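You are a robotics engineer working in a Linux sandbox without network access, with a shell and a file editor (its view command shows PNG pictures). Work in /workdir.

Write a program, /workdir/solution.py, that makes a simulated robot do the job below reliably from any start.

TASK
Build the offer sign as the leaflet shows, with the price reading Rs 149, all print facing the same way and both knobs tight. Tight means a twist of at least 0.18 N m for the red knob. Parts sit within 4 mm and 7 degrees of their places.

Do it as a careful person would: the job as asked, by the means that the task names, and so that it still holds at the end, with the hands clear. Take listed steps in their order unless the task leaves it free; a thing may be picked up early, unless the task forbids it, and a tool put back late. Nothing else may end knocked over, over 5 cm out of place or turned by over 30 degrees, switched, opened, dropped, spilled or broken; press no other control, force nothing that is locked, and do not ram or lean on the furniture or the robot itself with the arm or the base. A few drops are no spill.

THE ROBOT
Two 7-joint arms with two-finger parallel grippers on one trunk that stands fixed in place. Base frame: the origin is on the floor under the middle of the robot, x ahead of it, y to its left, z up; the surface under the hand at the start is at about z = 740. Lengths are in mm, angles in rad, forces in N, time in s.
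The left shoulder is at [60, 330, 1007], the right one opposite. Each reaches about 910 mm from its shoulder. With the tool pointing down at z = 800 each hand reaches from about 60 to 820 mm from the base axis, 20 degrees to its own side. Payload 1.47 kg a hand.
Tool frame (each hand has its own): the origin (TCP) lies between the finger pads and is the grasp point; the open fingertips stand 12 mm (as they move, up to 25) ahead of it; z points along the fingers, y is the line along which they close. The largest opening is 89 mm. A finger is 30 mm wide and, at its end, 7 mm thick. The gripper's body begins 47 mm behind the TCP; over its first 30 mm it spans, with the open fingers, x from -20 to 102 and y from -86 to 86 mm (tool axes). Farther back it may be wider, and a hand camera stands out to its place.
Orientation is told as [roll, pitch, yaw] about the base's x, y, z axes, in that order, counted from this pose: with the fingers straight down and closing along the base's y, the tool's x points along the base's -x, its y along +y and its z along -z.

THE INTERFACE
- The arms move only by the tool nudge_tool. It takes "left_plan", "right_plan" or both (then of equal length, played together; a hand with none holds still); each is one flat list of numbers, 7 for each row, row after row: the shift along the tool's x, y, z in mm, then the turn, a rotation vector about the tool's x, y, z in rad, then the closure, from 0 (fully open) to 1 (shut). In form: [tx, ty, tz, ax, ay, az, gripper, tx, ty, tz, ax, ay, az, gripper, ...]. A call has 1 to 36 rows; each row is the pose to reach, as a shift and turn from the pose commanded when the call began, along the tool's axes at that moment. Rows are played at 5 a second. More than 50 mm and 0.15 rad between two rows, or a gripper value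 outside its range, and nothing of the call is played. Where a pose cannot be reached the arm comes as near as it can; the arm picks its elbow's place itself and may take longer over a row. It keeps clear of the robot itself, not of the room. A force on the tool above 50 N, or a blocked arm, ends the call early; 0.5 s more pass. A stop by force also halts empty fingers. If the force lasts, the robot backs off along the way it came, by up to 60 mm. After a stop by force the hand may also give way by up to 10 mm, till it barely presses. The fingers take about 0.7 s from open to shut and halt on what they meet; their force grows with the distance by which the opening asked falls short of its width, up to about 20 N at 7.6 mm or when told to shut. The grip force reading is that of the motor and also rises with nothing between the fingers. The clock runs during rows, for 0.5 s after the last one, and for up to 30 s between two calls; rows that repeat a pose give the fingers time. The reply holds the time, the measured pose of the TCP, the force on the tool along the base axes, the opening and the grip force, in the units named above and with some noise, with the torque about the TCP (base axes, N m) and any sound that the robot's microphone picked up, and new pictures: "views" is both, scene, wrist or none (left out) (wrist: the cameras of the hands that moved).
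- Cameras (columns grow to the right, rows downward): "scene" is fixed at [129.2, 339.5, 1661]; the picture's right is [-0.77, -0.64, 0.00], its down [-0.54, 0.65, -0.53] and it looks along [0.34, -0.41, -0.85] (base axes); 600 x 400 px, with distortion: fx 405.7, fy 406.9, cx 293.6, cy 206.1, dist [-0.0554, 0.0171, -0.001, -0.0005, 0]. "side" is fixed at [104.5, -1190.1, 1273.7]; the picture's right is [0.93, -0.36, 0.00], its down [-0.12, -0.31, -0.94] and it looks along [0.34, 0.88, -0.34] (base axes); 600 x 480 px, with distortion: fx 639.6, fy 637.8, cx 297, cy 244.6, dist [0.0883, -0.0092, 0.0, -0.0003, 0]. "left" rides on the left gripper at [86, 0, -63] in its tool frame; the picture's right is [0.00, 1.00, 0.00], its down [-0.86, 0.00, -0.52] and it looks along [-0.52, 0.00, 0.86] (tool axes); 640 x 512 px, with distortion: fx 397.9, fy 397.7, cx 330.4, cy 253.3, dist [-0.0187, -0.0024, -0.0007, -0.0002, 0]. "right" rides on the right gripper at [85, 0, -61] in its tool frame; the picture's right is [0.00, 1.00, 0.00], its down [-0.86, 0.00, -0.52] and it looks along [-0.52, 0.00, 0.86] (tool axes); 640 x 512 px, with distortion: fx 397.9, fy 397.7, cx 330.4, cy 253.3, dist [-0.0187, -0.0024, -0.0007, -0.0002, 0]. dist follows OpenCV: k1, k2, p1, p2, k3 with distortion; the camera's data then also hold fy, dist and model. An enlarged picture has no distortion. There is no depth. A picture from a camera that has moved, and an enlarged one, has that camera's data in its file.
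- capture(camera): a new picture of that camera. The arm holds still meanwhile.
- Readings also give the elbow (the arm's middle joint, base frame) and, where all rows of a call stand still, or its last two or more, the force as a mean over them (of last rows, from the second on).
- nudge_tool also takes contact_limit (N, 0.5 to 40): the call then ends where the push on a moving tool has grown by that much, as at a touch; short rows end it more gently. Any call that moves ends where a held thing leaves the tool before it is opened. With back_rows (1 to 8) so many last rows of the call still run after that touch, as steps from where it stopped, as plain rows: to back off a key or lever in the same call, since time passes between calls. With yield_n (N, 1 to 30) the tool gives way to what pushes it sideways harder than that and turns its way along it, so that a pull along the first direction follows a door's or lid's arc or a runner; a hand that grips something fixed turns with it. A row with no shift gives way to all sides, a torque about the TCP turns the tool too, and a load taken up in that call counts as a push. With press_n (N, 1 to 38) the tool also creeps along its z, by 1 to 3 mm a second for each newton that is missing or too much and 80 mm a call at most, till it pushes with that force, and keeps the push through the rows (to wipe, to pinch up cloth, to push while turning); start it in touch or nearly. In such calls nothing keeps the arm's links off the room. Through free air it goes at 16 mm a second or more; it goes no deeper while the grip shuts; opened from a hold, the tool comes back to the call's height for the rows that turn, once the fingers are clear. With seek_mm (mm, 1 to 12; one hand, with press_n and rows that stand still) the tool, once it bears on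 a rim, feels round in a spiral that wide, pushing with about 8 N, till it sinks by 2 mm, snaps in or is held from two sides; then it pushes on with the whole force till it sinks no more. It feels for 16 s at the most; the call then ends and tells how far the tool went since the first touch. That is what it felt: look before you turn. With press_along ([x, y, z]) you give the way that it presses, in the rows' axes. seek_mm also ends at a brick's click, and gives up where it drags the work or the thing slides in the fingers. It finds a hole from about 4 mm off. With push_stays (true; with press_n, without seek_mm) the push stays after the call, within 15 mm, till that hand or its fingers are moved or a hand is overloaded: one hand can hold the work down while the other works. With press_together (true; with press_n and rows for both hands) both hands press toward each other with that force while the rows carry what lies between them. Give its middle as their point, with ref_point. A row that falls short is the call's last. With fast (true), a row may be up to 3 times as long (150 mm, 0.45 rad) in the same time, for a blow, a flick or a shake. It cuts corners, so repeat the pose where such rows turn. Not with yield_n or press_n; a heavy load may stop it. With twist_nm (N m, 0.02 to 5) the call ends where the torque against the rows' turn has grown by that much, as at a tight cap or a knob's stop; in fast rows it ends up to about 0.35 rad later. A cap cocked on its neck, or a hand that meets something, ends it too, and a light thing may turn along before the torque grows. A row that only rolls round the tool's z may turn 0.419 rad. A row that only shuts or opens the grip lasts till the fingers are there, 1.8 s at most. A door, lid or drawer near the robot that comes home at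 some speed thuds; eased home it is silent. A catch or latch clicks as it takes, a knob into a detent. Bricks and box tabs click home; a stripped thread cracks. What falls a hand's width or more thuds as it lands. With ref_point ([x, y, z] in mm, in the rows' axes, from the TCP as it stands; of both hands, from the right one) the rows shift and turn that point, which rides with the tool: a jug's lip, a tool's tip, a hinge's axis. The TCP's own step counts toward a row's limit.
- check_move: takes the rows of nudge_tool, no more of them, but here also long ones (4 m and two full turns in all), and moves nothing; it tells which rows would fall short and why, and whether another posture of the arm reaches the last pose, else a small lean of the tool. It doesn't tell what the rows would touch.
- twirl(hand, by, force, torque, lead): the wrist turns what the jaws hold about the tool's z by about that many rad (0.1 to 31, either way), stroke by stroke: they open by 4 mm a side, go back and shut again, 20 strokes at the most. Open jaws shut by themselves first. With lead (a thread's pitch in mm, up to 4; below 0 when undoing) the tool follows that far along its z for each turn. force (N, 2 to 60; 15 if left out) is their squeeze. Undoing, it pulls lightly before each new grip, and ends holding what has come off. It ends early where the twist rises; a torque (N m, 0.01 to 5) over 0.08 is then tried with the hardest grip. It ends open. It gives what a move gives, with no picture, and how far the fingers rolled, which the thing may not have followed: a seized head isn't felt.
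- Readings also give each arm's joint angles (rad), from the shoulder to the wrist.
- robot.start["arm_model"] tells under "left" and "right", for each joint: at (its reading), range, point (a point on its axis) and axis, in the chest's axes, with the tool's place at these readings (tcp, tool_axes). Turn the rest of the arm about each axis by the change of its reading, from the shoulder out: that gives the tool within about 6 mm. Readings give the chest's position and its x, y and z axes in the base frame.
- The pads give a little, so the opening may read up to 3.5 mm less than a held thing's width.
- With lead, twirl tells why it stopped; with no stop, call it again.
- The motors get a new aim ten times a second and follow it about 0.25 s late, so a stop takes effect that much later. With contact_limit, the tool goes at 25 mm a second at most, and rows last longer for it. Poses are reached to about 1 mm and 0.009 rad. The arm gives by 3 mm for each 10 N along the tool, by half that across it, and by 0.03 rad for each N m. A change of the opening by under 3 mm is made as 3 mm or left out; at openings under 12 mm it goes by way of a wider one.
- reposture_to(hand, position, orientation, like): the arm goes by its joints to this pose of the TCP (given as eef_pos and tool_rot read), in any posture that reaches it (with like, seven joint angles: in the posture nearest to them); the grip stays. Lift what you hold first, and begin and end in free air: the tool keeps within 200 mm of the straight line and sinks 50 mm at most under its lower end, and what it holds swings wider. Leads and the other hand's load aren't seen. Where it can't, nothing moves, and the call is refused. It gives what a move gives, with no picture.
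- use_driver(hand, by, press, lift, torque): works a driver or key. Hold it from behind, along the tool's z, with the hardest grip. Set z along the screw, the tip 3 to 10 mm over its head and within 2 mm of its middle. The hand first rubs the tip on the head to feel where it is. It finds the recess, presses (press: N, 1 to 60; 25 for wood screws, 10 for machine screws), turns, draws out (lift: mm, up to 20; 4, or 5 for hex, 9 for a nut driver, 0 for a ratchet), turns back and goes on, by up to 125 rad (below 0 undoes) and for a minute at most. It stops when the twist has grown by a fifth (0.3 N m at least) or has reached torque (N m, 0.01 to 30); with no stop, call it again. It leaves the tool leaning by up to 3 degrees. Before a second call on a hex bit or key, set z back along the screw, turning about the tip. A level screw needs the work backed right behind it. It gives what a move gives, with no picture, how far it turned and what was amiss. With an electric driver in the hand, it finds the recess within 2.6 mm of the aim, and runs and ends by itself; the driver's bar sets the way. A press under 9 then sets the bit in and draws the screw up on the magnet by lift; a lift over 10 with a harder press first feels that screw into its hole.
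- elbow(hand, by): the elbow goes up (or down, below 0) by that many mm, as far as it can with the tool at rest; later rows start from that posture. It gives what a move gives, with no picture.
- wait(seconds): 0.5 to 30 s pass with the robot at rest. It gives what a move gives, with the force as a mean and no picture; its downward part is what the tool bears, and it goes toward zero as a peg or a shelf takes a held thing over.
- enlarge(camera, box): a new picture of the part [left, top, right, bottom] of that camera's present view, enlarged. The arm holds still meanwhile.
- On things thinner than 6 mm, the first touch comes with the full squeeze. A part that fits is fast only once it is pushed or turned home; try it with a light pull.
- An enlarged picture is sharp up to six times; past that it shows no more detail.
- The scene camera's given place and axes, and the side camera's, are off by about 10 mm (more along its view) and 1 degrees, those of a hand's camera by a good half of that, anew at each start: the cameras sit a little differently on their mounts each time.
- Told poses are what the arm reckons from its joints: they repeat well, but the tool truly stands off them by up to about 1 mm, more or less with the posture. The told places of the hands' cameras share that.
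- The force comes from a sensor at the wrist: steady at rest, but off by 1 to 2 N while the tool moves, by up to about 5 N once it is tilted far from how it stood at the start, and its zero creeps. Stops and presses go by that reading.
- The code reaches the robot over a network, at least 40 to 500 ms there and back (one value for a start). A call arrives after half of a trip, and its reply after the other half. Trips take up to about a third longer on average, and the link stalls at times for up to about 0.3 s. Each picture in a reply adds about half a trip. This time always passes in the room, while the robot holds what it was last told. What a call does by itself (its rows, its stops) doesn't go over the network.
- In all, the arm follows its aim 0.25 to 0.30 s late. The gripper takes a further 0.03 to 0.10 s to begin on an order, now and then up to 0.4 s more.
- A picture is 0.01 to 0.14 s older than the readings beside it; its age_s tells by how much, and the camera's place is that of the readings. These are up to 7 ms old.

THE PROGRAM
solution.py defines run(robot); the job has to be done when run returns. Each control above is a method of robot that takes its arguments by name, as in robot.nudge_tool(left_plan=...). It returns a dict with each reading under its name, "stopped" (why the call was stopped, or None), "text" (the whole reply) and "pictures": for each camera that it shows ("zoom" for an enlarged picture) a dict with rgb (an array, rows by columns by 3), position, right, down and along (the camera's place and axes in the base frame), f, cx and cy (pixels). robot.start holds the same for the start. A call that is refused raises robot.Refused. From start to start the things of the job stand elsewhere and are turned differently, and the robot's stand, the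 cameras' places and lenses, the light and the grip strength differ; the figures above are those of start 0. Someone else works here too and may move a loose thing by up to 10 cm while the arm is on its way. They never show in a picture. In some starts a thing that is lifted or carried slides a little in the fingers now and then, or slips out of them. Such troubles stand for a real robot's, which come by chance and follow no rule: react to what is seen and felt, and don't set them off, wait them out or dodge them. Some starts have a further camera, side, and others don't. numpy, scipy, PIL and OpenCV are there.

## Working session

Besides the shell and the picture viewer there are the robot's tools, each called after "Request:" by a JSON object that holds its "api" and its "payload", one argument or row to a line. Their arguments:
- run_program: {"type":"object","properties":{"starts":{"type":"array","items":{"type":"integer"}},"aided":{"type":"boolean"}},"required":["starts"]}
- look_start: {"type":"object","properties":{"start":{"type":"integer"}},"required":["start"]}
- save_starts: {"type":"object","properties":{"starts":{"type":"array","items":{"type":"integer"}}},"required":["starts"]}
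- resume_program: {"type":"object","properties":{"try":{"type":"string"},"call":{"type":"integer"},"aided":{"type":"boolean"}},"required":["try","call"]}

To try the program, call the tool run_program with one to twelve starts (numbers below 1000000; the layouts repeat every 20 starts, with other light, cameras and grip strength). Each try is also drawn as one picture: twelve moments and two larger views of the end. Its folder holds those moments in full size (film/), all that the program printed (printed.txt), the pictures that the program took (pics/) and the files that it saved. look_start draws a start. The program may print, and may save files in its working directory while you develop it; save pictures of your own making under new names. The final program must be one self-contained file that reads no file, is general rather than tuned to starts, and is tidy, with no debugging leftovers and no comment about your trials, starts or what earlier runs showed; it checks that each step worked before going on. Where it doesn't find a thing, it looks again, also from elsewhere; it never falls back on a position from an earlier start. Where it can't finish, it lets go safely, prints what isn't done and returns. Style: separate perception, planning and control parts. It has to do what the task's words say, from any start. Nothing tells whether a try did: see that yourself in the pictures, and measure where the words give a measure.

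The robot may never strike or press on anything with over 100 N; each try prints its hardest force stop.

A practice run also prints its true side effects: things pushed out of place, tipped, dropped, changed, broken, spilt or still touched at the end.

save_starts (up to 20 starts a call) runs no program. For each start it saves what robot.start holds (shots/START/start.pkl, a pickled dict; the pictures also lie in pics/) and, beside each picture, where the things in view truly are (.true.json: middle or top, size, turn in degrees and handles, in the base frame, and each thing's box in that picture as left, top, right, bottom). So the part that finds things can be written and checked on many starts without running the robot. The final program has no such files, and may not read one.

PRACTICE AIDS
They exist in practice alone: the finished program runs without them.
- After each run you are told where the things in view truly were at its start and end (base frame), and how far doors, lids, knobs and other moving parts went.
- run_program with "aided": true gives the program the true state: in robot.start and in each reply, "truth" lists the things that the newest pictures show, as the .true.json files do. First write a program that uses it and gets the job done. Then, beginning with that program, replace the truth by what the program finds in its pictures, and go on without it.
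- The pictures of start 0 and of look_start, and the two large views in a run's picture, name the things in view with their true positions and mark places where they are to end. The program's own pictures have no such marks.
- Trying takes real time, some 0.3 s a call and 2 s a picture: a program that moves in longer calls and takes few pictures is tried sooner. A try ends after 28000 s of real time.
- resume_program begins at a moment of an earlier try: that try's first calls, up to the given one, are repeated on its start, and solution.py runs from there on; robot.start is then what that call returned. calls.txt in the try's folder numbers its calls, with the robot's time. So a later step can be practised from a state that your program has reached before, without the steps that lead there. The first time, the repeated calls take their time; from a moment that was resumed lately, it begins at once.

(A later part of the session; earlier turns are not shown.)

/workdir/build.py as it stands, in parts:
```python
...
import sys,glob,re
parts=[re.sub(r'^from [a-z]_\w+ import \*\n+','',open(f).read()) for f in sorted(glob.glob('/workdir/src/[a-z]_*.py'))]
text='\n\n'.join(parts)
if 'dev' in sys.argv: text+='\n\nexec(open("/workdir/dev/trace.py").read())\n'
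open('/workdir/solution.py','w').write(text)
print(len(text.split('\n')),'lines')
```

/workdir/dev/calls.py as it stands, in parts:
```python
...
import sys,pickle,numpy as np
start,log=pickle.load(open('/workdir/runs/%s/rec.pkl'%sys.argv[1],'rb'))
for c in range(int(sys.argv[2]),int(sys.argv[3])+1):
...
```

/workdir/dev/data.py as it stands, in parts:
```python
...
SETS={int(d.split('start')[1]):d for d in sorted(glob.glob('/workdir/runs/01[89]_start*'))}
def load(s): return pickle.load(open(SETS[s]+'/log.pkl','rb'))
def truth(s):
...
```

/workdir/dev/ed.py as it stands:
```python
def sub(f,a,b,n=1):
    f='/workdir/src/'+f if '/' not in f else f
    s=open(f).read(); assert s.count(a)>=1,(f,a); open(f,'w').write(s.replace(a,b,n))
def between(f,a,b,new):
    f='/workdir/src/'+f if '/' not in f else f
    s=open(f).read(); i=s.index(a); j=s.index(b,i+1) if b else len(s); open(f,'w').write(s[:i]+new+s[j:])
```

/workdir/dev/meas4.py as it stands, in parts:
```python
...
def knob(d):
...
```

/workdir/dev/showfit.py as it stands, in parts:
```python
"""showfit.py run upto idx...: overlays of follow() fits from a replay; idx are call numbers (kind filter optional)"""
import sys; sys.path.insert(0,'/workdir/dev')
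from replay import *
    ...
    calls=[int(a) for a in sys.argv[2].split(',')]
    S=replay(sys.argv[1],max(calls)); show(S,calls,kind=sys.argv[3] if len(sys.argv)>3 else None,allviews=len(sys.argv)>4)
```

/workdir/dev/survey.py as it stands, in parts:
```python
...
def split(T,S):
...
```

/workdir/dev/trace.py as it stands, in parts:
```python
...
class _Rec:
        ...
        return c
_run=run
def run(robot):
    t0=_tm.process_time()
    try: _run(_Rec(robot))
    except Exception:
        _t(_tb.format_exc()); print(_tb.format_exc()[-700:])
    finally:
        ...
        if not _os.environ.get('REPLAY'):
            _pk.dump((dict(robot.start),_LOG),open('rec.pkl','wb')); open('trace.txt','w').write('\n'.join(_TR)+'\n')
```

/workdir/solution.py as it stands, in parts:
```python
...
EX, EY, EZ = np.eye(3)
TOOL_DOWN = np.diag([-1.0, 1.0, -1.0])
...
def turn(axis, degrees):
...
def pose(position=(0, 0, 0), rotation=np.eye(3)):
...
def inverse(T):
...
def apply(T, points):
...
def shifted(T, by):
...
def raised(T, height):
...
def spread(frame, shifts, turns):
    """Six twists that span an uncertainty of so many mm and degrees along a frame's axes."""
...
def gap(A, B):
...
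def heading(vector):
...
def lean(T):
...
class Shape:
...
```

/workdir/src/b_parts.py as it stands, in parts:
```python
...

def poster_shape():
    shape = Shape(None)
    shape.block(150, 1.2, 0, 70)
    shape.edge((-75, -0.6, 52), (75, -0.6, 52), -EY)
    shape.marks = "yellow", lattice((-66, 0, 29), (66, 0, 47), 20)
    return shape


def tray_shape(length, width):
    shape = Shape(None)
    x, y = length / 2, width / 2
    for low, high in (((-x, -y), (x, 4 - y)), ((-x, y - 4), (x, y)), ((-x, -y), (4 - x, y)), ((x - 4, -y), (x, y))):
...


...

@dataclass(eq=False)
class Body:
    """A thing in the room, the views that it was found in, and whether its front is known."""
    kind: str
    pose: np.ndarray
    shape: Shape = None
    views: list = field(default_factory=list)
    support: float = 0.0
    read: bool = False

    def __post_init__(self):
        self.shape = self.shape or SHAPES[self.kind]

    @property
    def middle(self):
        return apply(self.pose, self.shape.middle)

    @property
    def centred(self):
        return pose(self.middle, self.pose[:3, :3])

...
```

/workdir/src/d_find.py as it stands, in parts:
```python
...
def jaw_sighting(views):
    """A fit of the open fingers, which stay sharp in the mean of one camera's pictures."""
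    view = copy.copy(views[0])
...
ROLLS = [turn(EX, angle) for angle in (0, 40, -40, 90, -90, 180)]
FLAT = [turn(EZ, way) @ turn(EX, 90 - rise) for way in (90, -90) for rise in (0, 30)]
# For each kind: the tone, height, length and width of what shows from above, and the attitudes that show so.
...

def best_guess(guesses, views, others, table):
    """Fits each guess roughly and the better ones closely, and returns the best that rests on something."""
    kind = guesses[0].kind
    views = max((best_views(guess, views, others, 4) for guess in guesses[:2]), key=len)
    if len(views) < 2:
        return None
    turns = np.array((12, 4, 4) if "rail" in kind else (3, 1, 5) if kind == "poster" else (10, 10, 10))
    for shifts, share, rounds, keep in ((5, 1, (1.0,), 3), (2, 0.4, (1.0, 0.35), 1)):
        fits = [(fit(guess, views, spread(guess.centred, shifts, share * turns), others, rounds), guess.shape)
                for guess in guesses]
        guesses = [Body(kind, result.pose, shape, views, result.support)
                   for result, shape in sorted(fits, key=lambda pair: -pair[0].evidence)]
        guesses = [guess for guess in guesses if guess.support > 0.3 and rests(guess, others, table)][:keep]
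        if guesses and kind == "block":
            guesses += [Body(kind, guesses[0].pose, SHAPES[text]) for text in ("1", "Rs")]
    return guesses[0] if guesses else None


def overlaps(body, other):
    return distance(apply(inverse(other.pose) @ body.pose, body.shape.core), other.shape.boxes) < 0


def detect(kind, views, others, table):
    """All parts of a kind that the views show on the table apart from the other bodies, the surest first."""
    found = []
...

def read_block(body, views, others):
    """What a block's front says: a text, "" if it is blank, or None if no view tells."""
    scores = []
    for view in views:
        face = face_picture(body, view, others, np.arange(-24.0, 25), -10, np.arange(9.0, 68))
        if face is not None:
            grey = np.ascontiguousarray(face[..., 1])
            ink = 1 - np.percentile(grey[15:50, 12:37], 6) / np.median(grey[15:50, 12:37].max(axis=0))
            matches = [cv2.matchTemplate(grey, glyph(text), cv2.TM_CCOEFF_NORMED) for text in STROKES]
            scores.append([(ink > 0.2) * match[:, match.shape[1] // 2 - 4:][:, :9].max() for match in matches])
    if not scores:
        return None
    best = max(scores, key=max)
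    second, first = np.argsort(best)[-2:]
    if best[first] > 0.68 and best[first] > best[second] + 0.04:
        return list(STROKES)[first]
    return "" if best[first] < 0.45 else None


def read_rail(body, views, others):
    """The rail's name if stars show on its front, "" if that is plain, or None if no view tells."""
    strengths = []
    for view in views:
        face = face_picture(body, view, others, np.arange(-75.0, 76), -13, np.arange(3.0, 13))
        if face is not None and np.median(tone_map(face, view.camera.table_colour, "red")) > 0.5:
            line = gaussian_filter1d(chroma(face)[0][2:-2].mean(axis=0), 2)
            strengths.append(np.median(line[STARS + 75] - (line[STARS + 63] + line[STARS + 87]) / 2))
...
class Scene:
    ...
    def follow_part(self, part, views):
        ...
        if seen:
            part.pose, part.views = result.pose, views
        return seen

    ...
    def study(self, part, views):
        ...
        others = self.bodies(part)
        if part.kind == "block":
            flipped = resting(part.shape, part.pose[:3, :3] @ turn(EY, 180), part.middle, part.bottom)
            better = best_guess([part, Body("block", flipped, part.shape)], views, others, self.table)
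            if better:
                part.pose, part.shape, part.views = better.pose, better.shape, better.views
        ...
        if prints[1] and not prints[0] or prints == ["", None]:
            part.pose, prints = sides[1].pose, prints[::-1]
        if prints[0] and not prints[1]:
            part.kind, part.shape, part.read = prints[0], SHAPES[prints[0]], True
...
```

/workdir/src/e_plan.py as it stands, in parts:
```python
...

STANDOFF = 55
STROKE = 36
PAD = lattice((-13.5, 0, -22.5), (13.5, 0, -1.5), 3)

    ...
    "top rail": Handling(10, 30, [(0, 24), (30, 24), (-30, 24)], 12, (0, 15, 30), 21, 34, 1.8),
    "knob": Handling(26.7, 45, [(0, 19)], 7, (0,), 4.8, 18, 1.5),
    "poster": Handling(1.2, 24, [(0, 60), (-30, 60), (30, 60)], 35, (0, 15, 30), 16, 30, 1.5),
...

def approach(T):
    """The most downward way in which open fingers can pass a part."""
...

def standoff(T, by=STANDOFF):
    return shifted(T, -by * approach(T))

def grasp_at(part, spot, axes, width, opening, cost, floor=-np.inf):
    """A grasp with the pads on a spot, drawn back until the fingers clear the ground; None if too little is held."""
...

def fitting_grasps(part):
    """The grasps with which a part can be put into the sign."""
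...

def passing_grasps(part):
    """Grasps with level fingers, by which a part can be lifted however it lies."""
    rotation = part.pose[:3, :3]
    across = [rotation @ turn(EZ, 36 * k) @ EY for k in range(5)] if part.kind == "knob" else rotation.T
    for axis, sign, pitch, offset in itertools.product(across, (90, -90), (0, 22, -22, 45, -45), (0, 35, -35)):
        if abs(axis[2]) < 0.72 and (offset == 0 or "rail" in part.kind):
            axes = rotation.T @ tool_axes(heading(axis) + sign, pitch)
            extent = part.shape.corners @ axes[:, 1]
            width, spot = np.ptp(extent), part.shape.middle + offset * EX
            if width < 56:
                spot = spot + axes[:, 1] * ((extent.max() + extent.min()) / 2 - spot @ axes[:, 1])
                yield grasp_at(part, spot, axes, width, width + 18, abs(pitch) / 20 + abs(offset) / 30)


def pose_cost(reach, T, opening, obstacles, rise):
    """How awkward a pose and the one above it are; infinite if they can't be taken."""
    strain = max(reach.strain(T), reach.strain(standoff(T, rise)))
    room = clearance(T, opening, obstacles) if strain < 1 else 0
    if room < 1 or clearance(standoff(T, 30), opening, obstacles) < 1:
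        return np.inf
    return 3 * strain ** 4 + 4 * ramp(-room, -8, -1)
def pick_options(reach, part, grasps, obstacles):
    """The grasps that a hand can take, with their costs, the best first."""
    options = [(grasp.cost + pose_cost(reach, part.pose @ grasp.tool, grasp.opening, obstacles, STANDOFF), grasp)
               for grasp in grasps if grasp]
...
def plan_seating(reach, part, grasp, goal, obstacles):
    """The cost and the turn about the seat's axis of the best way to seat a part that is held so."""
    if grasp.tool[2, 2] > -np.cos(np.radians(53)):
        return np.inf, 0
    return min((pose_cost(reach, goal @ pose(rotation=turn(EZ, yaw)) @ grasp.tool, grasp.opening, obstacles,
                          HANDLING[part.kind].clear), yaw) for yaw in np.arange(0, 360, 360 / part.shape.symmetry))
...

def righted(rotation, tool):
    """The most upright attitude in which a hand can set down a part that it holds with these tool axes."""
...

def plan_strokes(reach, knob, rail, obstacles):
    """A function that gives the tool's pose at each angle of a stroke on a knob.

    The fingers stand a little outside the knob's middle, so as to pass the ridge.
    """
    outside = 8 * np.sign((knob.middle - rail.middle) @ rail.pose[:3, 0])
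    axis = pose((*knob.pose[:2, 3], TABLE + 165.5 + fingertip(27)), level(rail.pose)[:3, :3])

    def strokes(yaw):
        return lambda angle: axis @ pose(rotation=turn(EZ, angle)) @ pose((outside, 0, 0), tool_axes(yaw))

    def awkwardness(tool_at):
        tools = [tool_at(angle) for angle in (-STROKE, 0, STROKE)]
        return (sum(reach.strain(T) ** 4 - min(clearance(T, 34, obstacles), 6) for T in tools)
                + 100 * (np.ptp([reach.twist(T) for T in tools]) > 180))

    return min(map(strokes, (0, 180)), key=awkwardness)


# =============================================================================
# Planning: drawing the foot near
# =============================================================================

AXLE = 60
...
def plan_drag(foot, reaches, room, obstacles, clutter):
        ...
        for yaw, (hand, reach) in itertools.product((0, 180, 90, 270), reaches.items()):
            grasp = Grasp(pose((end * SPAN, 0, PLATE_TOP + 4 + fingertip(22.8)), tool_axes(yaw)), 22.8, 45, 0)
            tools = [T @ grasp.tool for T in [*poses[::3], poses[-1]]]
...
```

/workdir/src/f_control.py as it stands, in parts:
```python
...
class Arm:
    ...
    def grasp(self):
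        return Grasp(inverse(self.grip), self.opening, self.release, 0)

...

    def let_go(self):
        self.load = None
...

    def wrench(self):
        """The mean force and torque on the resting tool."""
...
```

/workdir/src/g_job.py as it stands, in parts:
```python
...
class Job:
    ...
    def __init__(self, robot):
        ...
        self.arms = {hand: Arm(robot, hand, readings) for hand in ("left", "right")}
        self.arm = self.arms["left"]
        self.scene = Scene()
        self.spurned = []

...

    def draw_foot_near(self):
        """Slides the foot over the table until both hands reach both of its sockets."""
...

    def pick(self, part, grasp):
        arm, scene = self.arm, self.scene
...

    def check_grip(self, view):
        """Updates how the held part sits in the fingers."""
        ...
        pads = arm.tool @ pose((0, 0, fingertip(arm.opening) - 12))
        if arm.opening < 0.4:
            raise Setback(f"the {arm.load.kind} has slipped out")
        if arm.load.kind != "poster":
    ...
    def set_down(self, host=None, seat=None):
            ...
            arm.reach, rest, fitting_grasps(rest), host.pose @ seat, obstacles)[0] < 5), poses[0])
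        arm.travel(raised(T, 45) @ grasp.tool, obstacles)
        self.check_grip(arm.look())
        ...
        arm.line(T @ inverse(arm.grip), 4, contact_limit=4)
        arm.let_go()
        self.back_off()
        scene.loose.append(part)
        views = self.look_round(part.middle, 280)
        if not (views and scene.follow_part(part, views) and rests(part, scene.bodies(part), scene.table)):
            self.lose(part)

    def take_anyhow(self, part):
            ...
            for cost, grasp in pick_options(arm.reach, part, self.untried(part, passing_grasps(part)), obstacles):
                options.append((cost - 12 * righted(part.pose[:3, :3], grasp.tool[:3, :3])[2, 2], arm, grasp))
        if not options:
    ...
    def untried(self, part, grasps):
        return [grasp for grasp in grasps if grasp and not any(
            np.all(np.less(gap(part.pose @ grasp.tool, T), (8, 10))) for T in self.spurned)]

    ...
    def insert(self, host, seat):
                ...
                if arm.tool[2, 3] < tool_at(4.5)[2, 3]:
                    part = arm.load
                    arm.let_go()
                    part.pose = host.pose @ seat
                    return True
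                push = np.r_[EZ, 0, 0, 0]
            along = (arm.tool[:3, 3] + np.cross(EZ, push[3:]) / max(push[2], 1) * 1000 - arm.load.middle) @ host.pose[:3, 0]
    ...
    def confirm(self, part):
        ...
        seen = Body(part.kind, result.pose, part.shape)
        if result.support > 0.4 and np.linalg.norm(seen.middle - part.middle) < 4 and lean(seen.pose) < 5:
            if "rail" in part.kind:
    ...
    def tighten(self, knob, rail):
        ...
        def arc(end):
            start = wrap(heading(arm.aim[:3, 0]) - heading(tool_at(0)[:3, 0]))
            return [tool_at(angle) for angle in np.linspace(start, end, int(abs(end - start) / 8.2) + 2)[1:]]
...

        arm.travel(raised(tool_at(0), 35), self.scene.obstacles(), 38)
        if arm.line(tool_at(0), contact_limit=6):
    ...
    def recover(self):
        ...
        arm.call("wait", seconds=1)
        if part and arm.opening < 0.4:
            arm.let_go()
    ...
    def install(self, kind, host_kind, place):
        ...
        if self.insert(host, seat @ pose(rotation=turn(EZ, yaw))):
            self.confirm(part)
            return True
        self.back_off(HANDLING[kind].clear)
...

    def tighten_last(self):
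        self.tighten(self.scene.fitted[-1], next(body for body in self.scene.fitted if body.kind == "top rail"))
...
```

```bash
cd /workdir; export OMP_NUM_THREADS=1; cat > /tmp/e.py <<'EOF'
import sys; sys.path.insert(0,'/workdir/dev')
from ed import *
# ---- parts
between('b_parts.py','def poster_shape','def tray_shape','''def poster_shape():
    """Its lower edge is left out, as a slot hides that."""
    shape = Shape(None)
    shape.block(150, 1.2, 0, 70)
    shape.edge((-75, -0.6, 52), (75, -0.6, 52), -EY)
    shape.edges = shape.edges[shape.edges[:, 2] > 18]
    shape.marks = "yellow", lattice((-66, 0, 29), (66, 0, 47), 20)
    return shape


''')
# ---- blocks: twins and print both ways up
sub('d_find.py','''FLAT = [''','''UPENDED = pose((0, 0, 76), turn(EY, 180))
FLAT = [''')
between('d_find.py','def best_guess','def overlaps','''def best_guess(guesses, views, others, table):
    """Fits each guess roughly and the better ones closely, and returns the best that rests on something."""
    def merit(pair):
        return pair[0].evidence + 4 * pair[0].pose[2, 2]

    kind = guesses[0].kind
    views = max((best_views(guess, views, others, 4) for guess in guesses[:2]), key=len)
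    if len(views) < 2:
        return None
    turns = np.array((12, 4, 4) if "rail" in kind else (3, 1, 5) if kind == "poster" else (10, 10, 10))
    for shifts, share, rounds, keep in ((5, 1, (1.0,), 3), (2, 0.4, (1.0, 0.35), 1)):
        fits = [(fit(guess, views, spread(guess.centred, shifts, share * turns), others, rounds), guess.shape)
                for guess in guesses]
        guesses = [Body(kind, result.pose, shape, views, result.support)
                   for result, shape in sorted(fits, key=merit, reverse=True)]
        guesses = [guess for guess in guesses if guess.support > 0.3 and rests(guess, others, table)][:keep]
        if guesses and kind == "block":
            poses = [guesses[0].pose, guesses[0].pose @ UPENDED]
            guesses += [Body(kind, max(poses, key=lambda T: T[2, 2]), SHAPES[text]) for text in ("1", "Rs")]
            guesses += [Body(kind, poses[1], guesses[0].shape)] * (keep > 1)
    return guesses[0] if guesses else None


''')
between('d_find.py','def read_block','def read_rail','''def read_block(body, views, others):
    """What a block's front says: a text, "" if it is blank, or None if no view tells.

    A block whose print proves to stand on its head is turned over in the mind.
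    """
    scores = []
    for view in views:
        face = face_picture(body, view, others, np.arange(-24.0, 25), -10, np.arange(9.0, 68))
        if face is not None:
            grey = np.ascontiguousarray(face[..., 1])
            ink = 1 - np.percentile(grey[15:50, 12:37], 6) / np.median(grey[15:50, 12:37].max(axis=0))
            scores.append([[(ink > 0.2) * likeness(picture, text) for picture in (grey, cv2.flip(grey, -1))]
                           for text in STROKES])
    if not scores:
        return None
    both_ways = np.array(max(scores, key=np.max))
    best = both_ways.max(axis=1)
    second, first = np.argsort(best)[-2:]
    if best[first] > 0.68 and best[first] > best[second] + 0.04:
        if both_ways[first, 1] > both_ways[first, 0] + 0.06:
            body.pose = body.pose @ UPENDED
        return list(STROKES)[first]
    return "" if best[first] < 0.45 else None


''')
sub('d_find.py','''def read_block(''','''def likeness(face, text):
    matches = cv2.matchTemplate(face, glyph(text), cv2.TM_CCOEFF_NORMED)
    return matches[:, matches.shape[1] // 2 - 4:][:, :9].max()


def read_block(''')
between('d_find.py','''        if part.kind == "block":
            flipped''','''            if better:''','''        if part.kind == "block":
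            better = best_guess([part], views, others, self.table)
''')
sub('d_find.py','''            part.pose, prints = sides[1].pose, prints[::-1]
        if prints[0] and not prints[1]:''','''            sides, prints = sides[::-1], prints[::-1]
        part.pose = sides[0].pose
        if prints[0] and not prints[1]:''')
sub('d_find.py','''            part.pose, part.views = result.pose, views
        return seen''','''            part.pose, part.views, part.support = result.pose, views, result.support
        return seen''')
# ---- grasps
sub('e_plan.py','''Handling(26.7, 45, [(0, 19)], 7, (0,), 4.8, 18, 1.5)''','''Handling(26.7, 45, [(0, 19)], 3, (0, 22), 4.8, 18, 1.5)''')
between('e_plan.py','@dataclass(eq=False)\nclass Grasp','def approach','''@dataclass(eq=False)
class Grasp:
    """The tool in a part's frame as the fingers come, and once they have squared the part up."""
    tool: np.ndarray
    held: np.ndarray
    width: float
    opening: float
    cost: float = 0.0


''')
between('e_plan.py','def grasp_at','def fitting_grasps','''def grasp_at(part, spot, axes, width, opening, cost, floor=-np.inf, skew=np.eye(3)):
    """A grasp with the pads on a spot, drawn back until the fingers clear the ground; None if too little is held."""
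    held, skew = pose(spot + (12 - fingertip(width)) * axes[:, 2], axes), pose(spot - skew @ spot, skew)
    corners = box_corners(finger_boxes(opening)).reshape(-1, 3) + (0, 0, fingertip(width) - fingertip(opening))
    for _ in range(30):
        if (apply(held, corners)[:, 2].min() > floor - 0.1
                and apply(part.pose @ skew @ held, corners)[:, 2].min() > part.bottom + 2.4):
            break
        held = shifted(held, -axes[:, 2])
    pads = apply(held, PAD + (0, 0, fingertip(width)))[:, None]
    area = 9 * ((pads > part.shape.boxes[:, 0]) & (pads < part.shape.boxes[:, 1])).all(axis=2).any(axis=1).sum()
    return Grasp(skew @ held, held, width, opening, cost + 300 / area) if area >= 60 else None


''')
between('e_plan.py','def passing_grasps','def pose_cost','''def passing_grasps(part):
    """Grasps by which a part can be lifted however it lies: square on two faces, or eased toward level fingers."""
    rotation, corners = part.pose[:3, :3], part.shape.corners
    across = [turn(EZ, 36 * k) @ EY for k in range(5)] if part.kind == "knob" else np.eye(3)
    for axis, sign, pitch in itertools.product(across, (1, -1), (0, 22, -22, 45, -45)):
        closing, extent = sign * rotation @ axis, corners @ axis
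        slope, width = np.degrees(np.arcsin(np.clip(closing[2], -1, 1))), np.ptp(extent)
        frame = rotation.T @ turn(EZ, heading(closing) - 90)
        axes = frame @ turn(EX, slope) @ turn(EY, pitch) @ TOOL_DOWN
        spots = [part.shape.middle + axis * ((extent.max() + extent.min()) / 2 - part.shape.middle @ axis)]
        if "rail" in part.kind:
            spots.append(spots[0] + axes[:, 2] * (((corners - spots[0]) @ axes[:, 2]).min() - 1) * (pitch == 0))
            spots = [spot + offset * EX for spot in spots for offset in (0, 35, -35)]
        for spot, ease in itertools.product(spots, (0, np.clip(slope, -20, 20))):
            if width < 56 and abs(slope - ease) < 46:
                cost = abs(pitch) / 20 + abs(spot[0]) / 30 + abs(ease) / 20
                yield grasp_at(part, spot, axes, width, width + 18, cost, skew=turn(frame[:, 0], -ease))


''')
sub('e_plan.py','''    if grasp.tool[2, 2] > -np.cos(np.radians(53)):
        return np.inf, 0
    return min((pose_cost(reach, goal @ pose(rotation=turn(EZ, yaw)) @ grasp.tool,''','''    if grasp.held[2, 2] > -np.cos(np.radians(53)):
        return np.inf, 0
    return min((pose_cost(reach, goal @ pose(rotation=turn(EZ, yaw)) @ grasp.held,''')
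between('e_plan.py','def righted','def plan_strokes','''def righted(part, grasp):
    """The most upright attitude in which a hand can set a part down, and the height from which it has to let go."""
    rotation = part.pose[:3, :3]
    tool = rotation @ grasp.held[:3, :3]
    options = [Rotation.align_vectors([EZ], [rotation[:, 2]])[0].as_matrix(), np.eye(3)]
    options += [turn(tool[:, 1], angle) for angle in (90, -90)] + [turn(tool[:, 0], angle) for angle in (45, -45)]
    options = [option @ rotation for option in options if (option @ tool)[2, 2] < -np.cos(np.radians(53))]
    best = max(options, key=lambda option: option[2, 2], default=rotation)
    fingers = apply(grasp.held, box_corners(finger_boxes(grasp.width + SLACK)).reshape(-1, 3))
    return best, max(0.5, 2.5 + (part.shape.corners @ best[2]).min() - (fingers @ best[2]).min())


def set_down_poses(reach, part, grasp, room, obstacles):
    """Poses on the bare table at which a held part can be let go, the nearest first."""
    rotation, drop = righted(part, grasp)
    places, rooms = GRID[::8, ::8].reshape(-1, 2), room[::8, ::8].ravel()
    order = np.argsort(np.linalg.norm(places - part.middle[:2], axis=1) - 3 * np.minimum(rooms, 70))
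    for margin, limit in ((40, 2.5), (22, 4.5), (8, 8)):
        for place in places[order][rooms[order] > margin][:400]:
            for yaw in range(0, 360, 15):
                T = resting(part.shape, turn(EZ, yaw) @ rotation, place, TABLE + drop)
                if (map_values(room, apply(T, part.shape.core)).min() > margin and pose_cost(
                        reach, T @ grasp.held, grasp.width + SLACK, obstacles, STANDOFF, TABLE - 8) < limit - 1):
                    yield T


''')
sub('e_plan.py','''def pose_cost(reach, T, opening, obstacles, rise):''','''def pose_cost(reach, T, opening, obstacles, rise, floor=TABLE):''')
sub('e_plan.py','''    room = clearance(T, opening, obstacles) if strain < 1 else 0''','''    room = clearance(T, opening, obstacles, None, floor) if strain < 1 else 0''')
sub('e_plan.py','STANDOFF = 55\n','STANDOFF = 55\nSLACK = 8\n')
between('e_plan.py','def plan_strokes','# =====','''def plan_strokes(reach, knob, rail, obstacles):
    """The cost of the best way to turn a knob, and a function that gives the tool's pose at each angle of a stroke.

    The fingers stand a little outside the knob's middle, so as to pass the ridge, and may lean to reach further.
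    """
    outward = np.sign((knob.middle - rail.middle) @ rail.pose[:3, 0]) * rail.pose[:3, 0]
    axis = pose((*knob.pose[:2, 3], TABLE), turn(EZ, heading(outward)))

    def strokes(yaw, pitch):
        tips = pose((8, 0, max(165.5, 160 + 16 * np.sin(np.radians(pitch)))), turn(EY, -pitch) @ tool_axes(yaw))
        return lambda angle: axis @ pose(rotation=turn(EZ, angle)) @ tips @ pose((0, 0, -fingertip(27)))

    def awkwardness(yaw, pitch):
        tools = [strokes(yaw, pitch)(angle) for angle in (-STROKE, 0, STROKE)]
        strain = max(reach.strain(T) for T in [*tools, raised(tools[1], 30)])
        return (3 * strain ** 4 + pitch / 10 - sum(min(clearance(T, 34, obstacles), 6) for T in tools)
                + 100 * (strain > 1 or np.ptp([reach.twist(T) for T in tools]) > 180))

    cost, *way = min((awkwardness(*way), *way) for way in itertools.product((0, 180), (0, 14, 27)))
    return cost, strokes(*way)


''')
sub('e_plan.py','''            grasp = Grasp(pose((end * SPAN, 0, PLATE_TOP + 4 + fingertip(22.8)), tool_axes(yaw)), 22.8, 45, 0)''','''            tool = pose((end * SPAN, 0, PLATE_TOP + 4 + fingertip(22.8)), tool_axes(yaw))
            grasp = Grasp(tool, tool, 22.8, 45)''')
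sub('f_control.py','''Grasp(inverse(self.grip), self.opening, self.release, 0)''','''Grasp(inverse(self.grip), inverse(self.grip), self.opening, self.release)''')
between('f_control.py','    def let_go','    def wrench','''    def let_go(self, opening=None):
        self.load = None
        self.set_fingers(opening or self.release)

''')
# ---- job
between('g_job.py','    def pick(','    def check_grip','''    def line_up(self, part, grasp):
        """Brings the open fingers over a part, looks at it from there, and returns the pose in which to grasp it."""
        arm, scene = self.arm, self.scene
        views = [view for view in part.views if view.camera is arm.camera][-3:]
        if len(views) < 2:
            views += self.look_at(part.middle, attitude(grasp_pose(part, grasp))[1] + 70, 55, 260, 135)
        for _ in range(3):
            expected = grasp_pose(part, grasp)
            arm.travel(standoff(expected), scene.obstacles(), grasp.opening)
            if not scene.follow_part(part, views + [arm.look()]):
                self.lose(part)
                raise Setback(f"the {part.kind} has moved")
            views, tool = part.views[:-1], grasp_pose(part, grasp)
            if np.all(np.less(gap(tool, expected), (5, 5))):
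                break
        arm.play([*between(arm.aim, standoff(tool)), standoff(tool)])
        return tool

    def pick(self, part, grasp):
        arm, scene = self.arm, self.scene
        tool = self.line_up(part, grasp)
        self.spurned.append(tool)
        if arm.line(tool, contact_limit=6) and gap(arm.tool, tool)[0] > 4:
            raise Setback(f"the fingers met something at the {part.kind}")
        rest = arm.wrench()
        arm.set_fingers(0)
        if not max(0.6 * grasp.width - 3, 0.3) < arm.opening < 1.2 * grasp.width + 3:
            arm.set_fingers(grasp.opening)
            self.back_off()
            self.lose(part)
            raise Setback(f"the fingers didn't close on the {part.kind}")
        scene.loose.remove(part)
        grip = inverse(arm.tool) @ tool @ inverse(grasp.held)
        arm.hold(part, shifted(grip, (inverse(grasp.held)[1, 3] - grip[1, 3]) * EY), grasp.opening)
        low, obstacles = arm.aim, scene.obstacles()
        arm.shift_to(raised(low, 18), 4)
        if (arm.wrench() - rest)[2] < -1.1:
            arm.line(low, 4, contact_limit=8)
            arm.let_go()
            scene.loose.append(part)
            raise Setback(f"the {part.kind} doesn't come free")
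        self.spurned.pop()
        lifts = [height for height in range(34, 140, 15)
                 if clearance(raised(low, height), arm.opening, obstacles, arm.cargo) > 6]
        arm.shift_to(raised(low, min(lifts, default=34)), 15)
        self.check_grip(arm.look())

''')
sub('e_plan.py','''def standoff(T''','''def grasp_pose(part, grasp):
    """Where the tool takes a part. The poster is stood upright in its slot, or it would bind there."""
    upright = part.kind == "poster" and lean(part.pose) < 10
    return (level(part.pose, part.pose[2, 3]) if upright else part.pose) @ grasp.tool


def standoff(T''')
sub('e_plan.py','pose_cost(reach, part.pose @ grasp.tool, grasp.opening, obstacles, STANDOFF), grasp)','pose_cost(reach, grasp_pose(part, grasp), grasp.opening, obstacles, STANDOFF), grasp)')
sub('g_job.py','np.all(np.less(gap(part.pose @ grasp.tool, T), (8, 10)))','np.all(np.less(gap(grasp_pose(part, grasp), T), (8, 10)))')
sub('g_job.py','''        if arm.opening < 0.4:
            raise Setback''','''        if arm.empty:
            raise Setback''')
sub('g_job.py','if part and arm.opening < 0.4:','if part and arm.empty:')
sub('f_control.py','''    @property
    def twist(self):''','''    @property
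    def empty(self):
        return self.opening < 0.3

    @property
    def twist(self):''')
sub('g_job.py','''        if not max(0.6 * grasp.width - 3, 0.3) < arm.opening < 1.2 * grasp.width + 3:''','''        if arm.empty or not 0.6 * grasp.width - 3 < arm.opening < 1.2 * grasp.width + 3:''')
sub('g_job.py','''        arm.travel(raised(T, 45) @ grasp.tool, obstacles)''','''        arm.travel(raised(T, 45) @ grasp.held, obstacles)''')
sub('g_job.py','''        arm.let_go()
        self.back_off()
        scene.loose.append(part)
        views = self.look_round(part.middle, 280)
        if not (views and scene.follow_part(part, views) and rests(part, scene.bodies(part), scene.table)):
            self.lose(part)''','''        arm.let_go(arm.opening + SLACK)
        arm.shift_to(standoff(arm.aim, 20), 5)
        self.back_off(40)
        scene.loose.append(part)
        views = self.look_round(part.middle, 280)
        if not (views and scene.follow_part(part, views) and part.support > 0.62
                and rests(part, scene.bodies(part), scene.table)):
            self.lose(part)''')
sub('g_job.py','''                options.append((cost - 12 * righted(part.pose[:3, :3], grasp.tool[:3, :3])[2, 2], arm, grasp))''','''                rotation, drop = righted(part, grasp)
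                options.append((cost - 12 * rotation[2, 2] + 0.5 * drop, arm, grasp))''')
sub('g_job.py','''                    part = arm.load
                    arm.let_go()
                    part.pose = host.pose @ seat
                    return True''','''                    arm.let_go()
                    return True''')
sub('g_job.py','''            self.confirm(part)
            return True''','''            part.pose = host.pose @ seat
            self.confirm(part)
            return True''')
sub('g_job.py','< 4 and lean(seen.pose) < 5:','< 4 and lean(seen.pose) < 6:')
sub('g_job.py','''        arm = self.arm
        tool_at = plan_strokes(arm.reach, knob, rail, self.scene.obstacles(knob, rail))
''','''        plans = [(*plan_strokes(arm.reach, knob, rail, self.scene.obstacles(knob, rail)), arm) for arm in self.arms.values()]
        _, tool_at, arm = min(plans, key=lambda plan: plan[0] + 2 * (plan[2] is not self.arm))
        self.use(arm)
''')
sub('g_job.py','''            start = wrap(heading(arm.aim[:3, 0]) - heading(tool_at(0)[:3, 0]))''','''            start = wrap(heading(arm.aim[:3, 1]) - heading(tool_at(0)[:3, 1]))''')
sub('g_job.py','arm.travel(raised(tool_at(0), 35),','arm.travel(raised(tool_at(0), 30),')
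# ---- harness
sub('/workdir/dev/trace.py','_run=run\n','''class _Unp(_pk.Unpickler):
    def find_class(s,m,n): return globals()[n] if m.startswith('sol_') else super().find_class(m,n)
    def persistent_load(s,k): return s.robot if k=='robot' else SHAPES[k]
_init=Job.__init__
def _job_init(self,robot):
    globals()['job']=self
    if not robot.start['clock']: return _init(self,robot)
    u=_Unp(open('/workdir/dev/snaps/%.1f.pkl'%robot.start['clock'],'rb')); u.robot=robot
    where,state=u.load(); self.__dict__.update(state); _ST['clock']=robot.start['clock']
    self.survey=lambda:None
    if where!='draw_foot_near': self.draw_foot_near=lambda:None
    if _os.path.exists('/workdir/dev/patch.py'): exec(open('/workdir/dev/patch.py').read(),globals(),{'self':self,'where':where})
    install,tighten_last,done=self.install,self.tighten_last,len(self.scene.fitted); n=[0]
    def skip(f,late):
        def g(*a):
            if not late and n[0]<done: n[0]+=1; return True
            if late and n[0]<=done and len(self.scene.fitted)==done and not (where=='tighten_last' and n[0]==done): return True
            stop=_os.path.exists('/workdir/dev/stop.txt') and int(open('/workdir/dev/stop.txt').read())
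            if not late and stop and len(self.scene.fitted)>=done+stop: raise KeyboardInterrupt
            return f(*a)
        return g
    self.install,self.tighten_last=skip(install,False),skip(tighten_last,True)
Job.__init__=_job_init
_run=run
''')
sub('/workdir/dev/trace.py','''    except Exception:
''','''    except KeyboardInterrupt: print('stopped as asked')
    except Exception:
''')
sub('/workdir/dev/trace.py',"open('trace.txt','w')","open('sol.py','w').write(open('/workdir/solution.py').read()); open('trace.txt','w')")
EOF
python /tmp/e.py; cat > dev/replay.py <<'EOF'
"""replay(run, upto, old): runs the current src (or the run's own sol.py) against recorded replies; returns the module."""
import os,sys,pickle,glob,re,cv2,numpy as np
os.environ['REPLAY']='1'
class End(BaseException): pass
def load_ns(text=None):
    text=text or '\n\n'.join(re.sub(r'^from [a-z]_\w+ import \*\n+','',open(f).read()) for f in sorted(glob.glob('/workdir/src/[a-z]_*.py')))+'\n\nexec(open("/workdir/dev/trace.py").read())\n'
    name='sol_%d'%os.getpid(); open('/tmp/%s.py'%name,'w').write(text); sys.dont_write_bytecode=True
    sys.path.insert(0,'/tmp'); sys.modules.pop(name,None); import importlib; importlib.invalidate_caches(); S=__import__(name); os.remove('/tmp/%s.py'%name); return S
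def replay(d,upto=10**9,S=None,old=False,hook=None):
    if not os.path.isdir(d): d=sorted(glob.glob('/workdir/runs/*'+d))[-1]
    start,log=pickle.load(open(d+'/rec.pkl','rb')); S=S or load_ns(old and open(d+'/sol.py').read())
    if hook: hook(S)
    class R:
        class Refused(Exception): pass
        i=0
        def __getattr__(s,n):
            def c(**k):
                if s.i>=min(upto,len(log)): raise End
                m,_,q=log[s.i]; s.i+=1
                if m!=n: print('diverged at',s.i,m,n); raise End
                return {**q,'pictures':{a:{**p,'rgb':cv2.imdecode(p['rgb'],1)} for a,p in q['pictures'].items()}}
            return c
    r=R(); r.start=start; S.job=S.Job(S._Rec(r))
    try: S.job.build()
    except End: pass
    except S.Unfinished as e: print('unfinished',e)
    return S
def load_snap(clock,S=None):
    S=S or load_ns(); u=S._Unp(open('/workdir/dev/snaps/%s.pkl'%clock,'rb')); u.robot=None
    where,state=u.load(); job=S.Job.__new__(S.Job); job.__dict__.update(state); return S,job
EOF
cat > dev/snap.py <<'EOF'
"""snap.py run call[,call..]: saves the job's state at the top-level action that begins after that many calls"""
import sys; sys.path.insert(0,'/workdir/dev')
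from replay import *
calls=[int(a) for a in sys.argv[2].split(',')]; os.makedirs('/workdir/dev/snaps',exist_ok=True); done=set()
def hook(S):
    keys={id(v):k for k,v in S.SHAPES.items()}
    class P(pickle.Pickler):
        def persistent_id(s,o):
            if isinstance(o,S.View): o.tones={}
            return 'robot' if isinstance(o,S._Rec) else keys.get(id(o))
    for name in ('install','tighten_last','draw_foot_near'):
        def w(self,*a,fn=getattr(S.Job,name),name=name):
            n=len(S._LOG)
            if n in calls and n not in done:
                done.add(n); self.arm.readings['pictures']={}; f='/workdir/dev/snaps/%.1f.pkl'%S._ST['clock']
                P(open(f,'wb')).dump((name,{k:v for k,v in self.__dict__.items() if not callable(v)})); print(sys.argv[1],n,name,f)
            return fn(self,*a)
        setattr(S.Job,name,w)
replay(sys.argv[1],max(calls),old=True,hook=hook)
EOF
sed -i "s/S=replay(sys.argv\[1\],max(calls)); show/S=replay(sys.argv[1],max(calls),old=True); show/" dev/showfit.py
grep -n "install knob\|install poster" runs/023_start46/trace.txt | head -1; grep "install 9\|install Rs" runs/023_start41/trace.txt | head -3
(python dev/snap.py 023_start45 630; python dev/snap.py 023_start47 115) & (python dev/snap.py 023_start46 377; python dev/snap.py 023_start41 210); wait; python build.py dev; df -h /workdir | tail -1; du -sh runs
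```

```text
192:  624 #377 p79 install knob top rail [-100.0,0,16.2]
  447 #210 p44 install Rs price rail [-59.7,0,6]
  579 #295 p62 install 9 price rail [61.9,0,6]
023_start46 377 install /workdir/dev/snaps/624.1.pkl
023_start45 630 install /workdir/dev/snaps/1246.2.pkl
023_start47 115 install /workdir/dev/snaps/217.4.pkl
023_start41 210 install /workdir/dev/snaps/447.0.pkl
2145 lines
/dev/vda        252G  3.8G   78G   5% /
1.7G	runs
```

```bash
cd /workdir; cat dev/t_all.py dev/data.py | cut -c1-220; echo 1 > dev/stop.txt
```

```text
from data import *
NAMES={'price rail':'red price rail','top rail':'black top rail','knob':'red knob','block':'price block','post':'sign post','poster':'offer poster'}
E=pickle.load(open('/workdir/dev/cal.pkl','rb'))
for s in ([int(a) for a in sys.argv[1:]] or SETS):
    C,V=views(s); W=V['left']+V['right']; F=Body('foot',E[s,'left'][1]); t0=time.time(); TB=Table(W,F); K=[F]; line=[]
    for kind,n in (('price rail',1),('top rail',1),('poster',1),('block',6),('post',2),('knob',2)):
        TT=[t for t in truth(s) if NAMES[kind] in t['name'] and 'tray' not in t['name']]
        found=detect(kind,W,K,TB); K+=found[:n]; line.append('| '+kind)
        for b in found[:n+2]:
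            t=min(TT,key=lambda t:np.linalg.norm(b.middle-t['centre'])); d=np.linalg.norm(b.middle-t['centre'])
            line.append('%d'%(100*b.support)+('' if d<5 and abs(lean(b.pose)-t['tilt'])<8 else '~' if d<12 else 'X'))
    print(s,'%.0fs'%(time.time()-t0),*line)
import sys,glob,pickle,json
sys.path.insert(0,'/workdir/src'); sys.path.insert(0,'/workdir/dev')
import numpy as np
SETS={int(d.split('start')[1]):d for d in sorted(glob.glob('/workdir/runs/01[89]_start*'))}
def load(s): return pickle.load(open(SETS[s]+'/log.pkl','rb'))
def truth(s):
    T={}
    for f in glob.glob(f'/workdir/shots/{s%20}/pics/*.true.json'):
        for t in json.load(open(f))['things']: T[(t['name'],tuple(t['centre']))]=t
    return list(T.values())
from d_find import *
import time
np.set_printoptions(suppress=True,linewidth=170)
def views(s,cal=True):
    L=load(s); C={h:next(Camera(e['pic'],e['tool']) for e in L if e['hand']==h) for h in ('left','right')}
    V={h:[View(e['pic'],C[h],e['tool'],e['w']) for e in L if e['hand']==h] for h in C}
    for h in C: C[h].table_colour=table_colour(V[h][:3])
    if cal:
        E=pickle.load(open('/workdir/dev/cal.pkl','rb'))
        for h in C: C[h].error=E[s,h][0]
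    return C,V
def draw(view,bodies,others=(),gamma=0.8):
    im=(255*(view.image/255.)**gamma).astype(np.uint8)
    for b in bodies:
        e=Edges(view,b,b.pose,others,2)
        for p,r in zip(e.pixels,e.rim): im[int(round(p[1])),int(round(p[0]))]=(0,255,255) if r else (255,0,255)
    return im
```

Request:
{"api": "resume_program", "payload": {
  "try": "023_start47",
  "call": 115
}}

```text
start 47: the program ran to its end; ended at 218 s after 0 calls; force stops 0; side effects: none; picture: runs/024_start47/film.png
truly, at the start (base frame, mm): sign foot middle [593.0, -29.0, 757.0], turned -13.0 degrees; sign post middle [478.0, 223.0, 824.0], turned -94.0 degrees; sign post middle [548.0, 219.0, 824.0], turned -94.0 degrees; red price rail middle [550.0, 414.0, 754.0], turned 176.0 degrees; rupee price block middle [536.0, -265.0, 781.0], turned -100.0 degrees; one price block middle [623.0, -204.0, 781.0], turned -100.0 degrees; four price block middle [598.0, -346.0, 781.0], turned -100.0 degrees; nine price block middle [549.0, -191.0, 781.0], turned -100.0 degrees; black top rail middle [553.0, 288.0, 768.0], turned -4.0 degrees; offer poster middle [682.0, -288.0, 781.0], turned -100.0 degrees; red knob middle [488.0, -213.0, 754.0], turned 80.0 degrees; red knob middle [474.0, -292.0, 754.0], turned 80.0 degrees; seven price block middle [524.0, -336.0, 781.0], turned -100.0 degrees; five price block middle [611.0, -275.0, 781.0], turned -100.0 degrees; price block tray middle [576.0, -269.0, 752.0], turned -100.0 degrees; sign frame tray middle [553.0, 293.0, 754.0], turned -94.0 degrees
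truly, at the end (base frame, mm): sign foot middle [540.0, -2.0, 757.0], turned -2.0 degrees; sign post middle [440.0, 2.0, 830.0], turned -92.0 degrees; sign post middle [639.0, -5.0, 830.0], turned 88.0 degrees; red price rail middle [550.0, 414.0, 754.0], turned 176.0 degrees; rupee price block middle [536.0, -265.0, 781.0], turned -100.0 degrees; one price block middle [623.0, -204.0, 781.0], turned -100.0 degrees; four price block middle [598.0, -346.0, 781.0], turned -100.0 degrees; nine price block middle [549.0, -191.0, 781.0], turned -100.0 degrees; black top rail middle [553.0, 288.0, 768.0], turned -4.0 degrees; offer poster middle [682.0, -288.0, 781.0], turned -100.0 degrees; red knob middle [488.0, -213.0, 754.0], turned 80.0 degrees; red knob middle [474.0, -292.0, 754.0], turned 80.0 degrees; sign leaflet middle [959.0, -33.0, 873.0], turned -76.0 degrees; five price block middle [611.0, -275.0, 781.0], turned -100.0 degrees; seven price block middle [524.0, -336.0, 781.0], turned -100.0 degrees; sign frame tray middle [553.0, 293.0, 754.0], turned -94.0 degrees
Traceback (most recent call last):
  File "<string>", line 85, in run
  File "solution.py", line 2136, in run
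    job = Job(robot)
  File "<string>", line 66, in _job_init
FileNotFoundError: [Errno 2] No such file or directory: '/workdir/dev/snaps/217.5.pkl'

sim 0s cpu 0s calls 0
```

```bash
cd /workdir; python - <<'EOF'
import sys; sys.path.insert(0,'/workdir/dev')
from ed import *
sub('/workdir/dev/trace.py',"open('/workdir/dev/snaps/%.1f.pkl'%robot.start['clock'],'rb')","open('/workdir/dev/snaps/'+min(_os.listdir('/workdir/dev/snaps'),key=lambda f:abs(float(f[:-4])-robot.start['clock'])),'rb')")
EOF
cat > dev/t_read.py <<'EOF'
"""block detection and reading on the survey datasets"""
from data import *
TEXT={'rupee':'Rs','one':'1','four':'4','nine':'9','five':'5','seven':'7'}
E=pickle.load(open('/workdir/dev/cal.pkl','rb'))
for s in ([int(a) for a in sys.argv[1:]] or SETS):
    C,V=views(s); W=V['left']+V['right']; sc=Scene(); sc.foot=Body('foot',E[s,'left'][1]); sc.table=Table(W,sc.foot); t0=time.time()
    sc.take_stock(W); line=['n%d'%len(sc.loose)]
    TT=[t for t in truth(s) if 'price block' in t['name'] and 'tray' not in t['name']]
    for b in [b for b in sc.loose if b.kind=='block']:
        t=min(TT,key=lambda t:np.linalg.norm(b.middle-t['centre'])); want=TEXT[t['name'].split()[0]]; l0=abs(lean(b.pose)-t['tilt'])>15
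        p=sc.study(b,b.views); d=np.linalg.norm(b.middle-t['centre'])
        line.append(want+':'+('ok' if b.kind==want else '?' if b.kind=='block' else 'WRONG'+b.kind)+'u'*int(l0)+'U'*int(abs(lean(b.pose)-t['tilt'])>15)+('' if d<4 else '~%d'%d))
    P=[b for b in sc.loose if b.kind=='poster']; t=[t for t in truth(s) if 'poster' in t['name']][0]
    print(s,'%.0fs'%(time.time()-t0),*line,P and np.round(P[0].middle-t['centre'],1),flush=True)
EOF
cd dev; (OMP_NUM_THREADS=1 python t_read.py > /tmp/read.txt 2>&1 &)
```

```text
(no output)
```

Request:
{"api": "resume_program", "payload": {
  "try": "023_start47",
  "call": 115
}}

```text
start 47: the program ran to its end; ended at 310 s after 60 calls; force stops 0; side effects: none; picture: runs/025_start47/film.png
truly, at the start (base frame, mm): sign foot middle [593.0, -29.0, 757.0], turned -13.0 degrees; sign post middle [478.0, 223.0, 824.0], turned -94.0 degrees; sign post middle [548.0, 219.0, 824.0], turned -94.0 degrees; red price rail middle [550.0, 414.0, 754.0], turned 176.0 degrees; rupee price block middle [536.0, -265.0, 781.0], turned -100.0 degrees; one price block middle [623.0, -204.0, 781.0], turned -100.0 degrees; four price block middle [598.0, -346.0, 781.0], turned -100.0 degrees; nine price block middle [549.0, -191.0, 781.0], turned -100.0 degrees; black top rail middle [553.0, 288.0, 768.0], turned -4.0 degrees; offer poster middle [682.0, -288.0, 781.0], turned -100.0 degrees; red knob middle [488.0, -213.0, 754.0], turned 80.0 degrees; red knob middle [474.0, -292.0, 754.0], turned 80.0 degrees; seven price block middle [524.0, -336.0, 781.0], turned -100.0 degrees; five price block middle [611.0, -275.0, 781.0], turned -100.0 degrees; price block tray middle [576.0, -269.0, 752.0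], turned -100.0 degrees; sign frame tray middle [553.0, 293.0, 754.0], turned -94.0 degrees
truly, at the end (base frame, mm): sign foot middle [540.0, -2.0, 757.0], turned -2.0 degrees; sign post middle [440.0, 2.0, 830.0], turned -93.0 degrees; sign post middle [640.0, -5.0, 830.0], turned 87.0 degrees; red price rail middle [540.0, -2.0, 815.0], turned -2.0 degrees; rupee price block middle [536.0, -265.0, 781.0], turned -100.0 degrees; one price block middle [623.0, -204.0, 781.0], turned -100.0 degrees; four price block middle [598.0, -346.0, 781.0], turned -100.0 degrees; nine price block middle [549.0, -191.0, 781.0], turned -100.0 degrees; black top rail middle [553.0, 288.0, 768.0], turned -4.0 degrees; offer poster middle [682.0, -288.0, 781.0], turned -100.0 degrees; red knob middle [488.0, -213.0, 754.0], turned 80.0 degrees; red knob middle [474.0, -292.0, 754.0], turned 80.0 degrees; five price block middle [611.0, -275.0, 781.0], turned -100.0 degrees; price block tray middle [576.0, -269.0, 752.0], turned -100.0 degrees; seven price block middle [524.0, -336.0, 781.0], turned -100.0 degrees; sign frame tray middle [553.0, 293.0, 754.0], turned -94.0 degrees
stopped as asked
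sim 310s cpu 7s calls 60
```

```bash
cd /workdir; grep -v "follow foot\|park\|unwind" runs/025_start47/trace.txt | cut -c1-150 | head -24; cat /tmp/read.txt
```

```text
  218 #0 p0 install price rail foot [0,0,66.6]
  218 #0 p0  read price rail@[549.7, 414.5, 754.5] y176 l37
  218 #0 p0   = study price rail@[549.7, 414.5, 754.5] y176 l37 [None, '']
  218 #0 p0  take_anyhow price rail@[549.7, 414.5, 754.5] y176 l37
  218 #0 p0   pick price rail@[549.7, 414.5, 754.5] y176 l37 G([0, 8, 29] a[0.0, -0.3, -0.9] w26)
  222 #3 p1    follow price rail s0.91 c1.00 [0.94 0.89 0.89 0.93] [259 193 134 242] d [-0.4  0.2 -0. ] [-0.2 -0.1  0.1]
  228 #6 p1    = wrench [0.1, -0.4, 0.1, 0.05, 0.01, 0.0] at [550.5, 420.9, 776.1] w44.4
  230 #7 p1    = set_fingers 0 -> 28.8 28.2N
  233 #9 p1    = wrench [-0.2, -0.1, -0.6, 0.01, -0.03, 0.0] at [550.3, 420.5, 793.6] w28.8
  235 #12 p2    follow price rail s0.56 c1.00 [0.59] [232] d [ 0.8 -0.1 -2.1] [-0.   0.4 -0.1]
  235 #12 p2  set_down foot@[540.4, -1.6, 757.0] y-2 l0 [0.0, 0.0, 66.6]
  240 #15 p3   follow price rail s0.56 c1.00 [0.58] [230] d [ 0.3  0.1 -0.6] [-0.   0.1 -0. ]
  243 #17 p3   >> nudge_tool {'contact_limit': 4} stopped in row 4 (left hand): the force on the tool changed by as much as was asked; the commanded p
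  244 #18 p3   = set_fingers 37 -> 36.9 0.1N
  260 #27 p5   follow price rail s0.96 c1.00 [1.   0.96] [259 259] d [ 1.5  1.7 -6.1] [-0.3 -0.1  0.1]
  260 #27 p5 install price rail foot [0,0,66.6]
  260 #27 p5  pick price rail@[619.1, 478.6, 748.5] y176 l0 G([25, 0, 28] a[0.0, 0.0, -1.0] w26)
  267 #31 p6   follow price rail s0.95 c1.00 [1.   0.96 0.91] [259 259 185] d [-0.2 -0.  -0.1] [-0. -0. -0.]
  273 #34 p6   = wrench [0.3, 0.1, 0.2, 0.0, 0.04, 0.0] at [594.2, 480.4, 768.3] w45.6
  274 #35 p6   = set_fingers 0 -> 26.0 28.1N
  277 #37 p6   = wrench [0.1, 0.0, -0.3, 0.0, 0.02, -0.01] at [594.2, 480.2, 786.2] w26.0
  279 #40 p7   follow price rail s0.76 c1.00 [0.8] [180] d [ 0.8  0.1 -0.1] [-0.1 -0.1  0.2]
  279 #40 p7  insert foot@[540.4, -1.6, 757.0] y-2 l0 [0.0, 0.0, 66.6]
  288 #44 p8   follow price rail s0.65 c1.00 [0.69] [188] d [ 0.2  0.1 -0.1] [ 0.1 -0.  -0.2]
21 21s n12 Rs:ok 5:ok 9:ok 4:ok 7:ok 1:?~9 [-2.3  1.  -0.2]
22 21s n13 Rs:? 9:? 1:? 7:? 4:? 5:? [-1.   1.8 -1. ]
25 22s n13 Rs:ok 4:ok 1:? 9:? 7:? 5:? [-1.   1.   1.3]
26 22s n13 4:ok 1:ok Rs:ok 7:?uU~8 5:oku 9:oku [-1.1 -0.8 -3.2]
```

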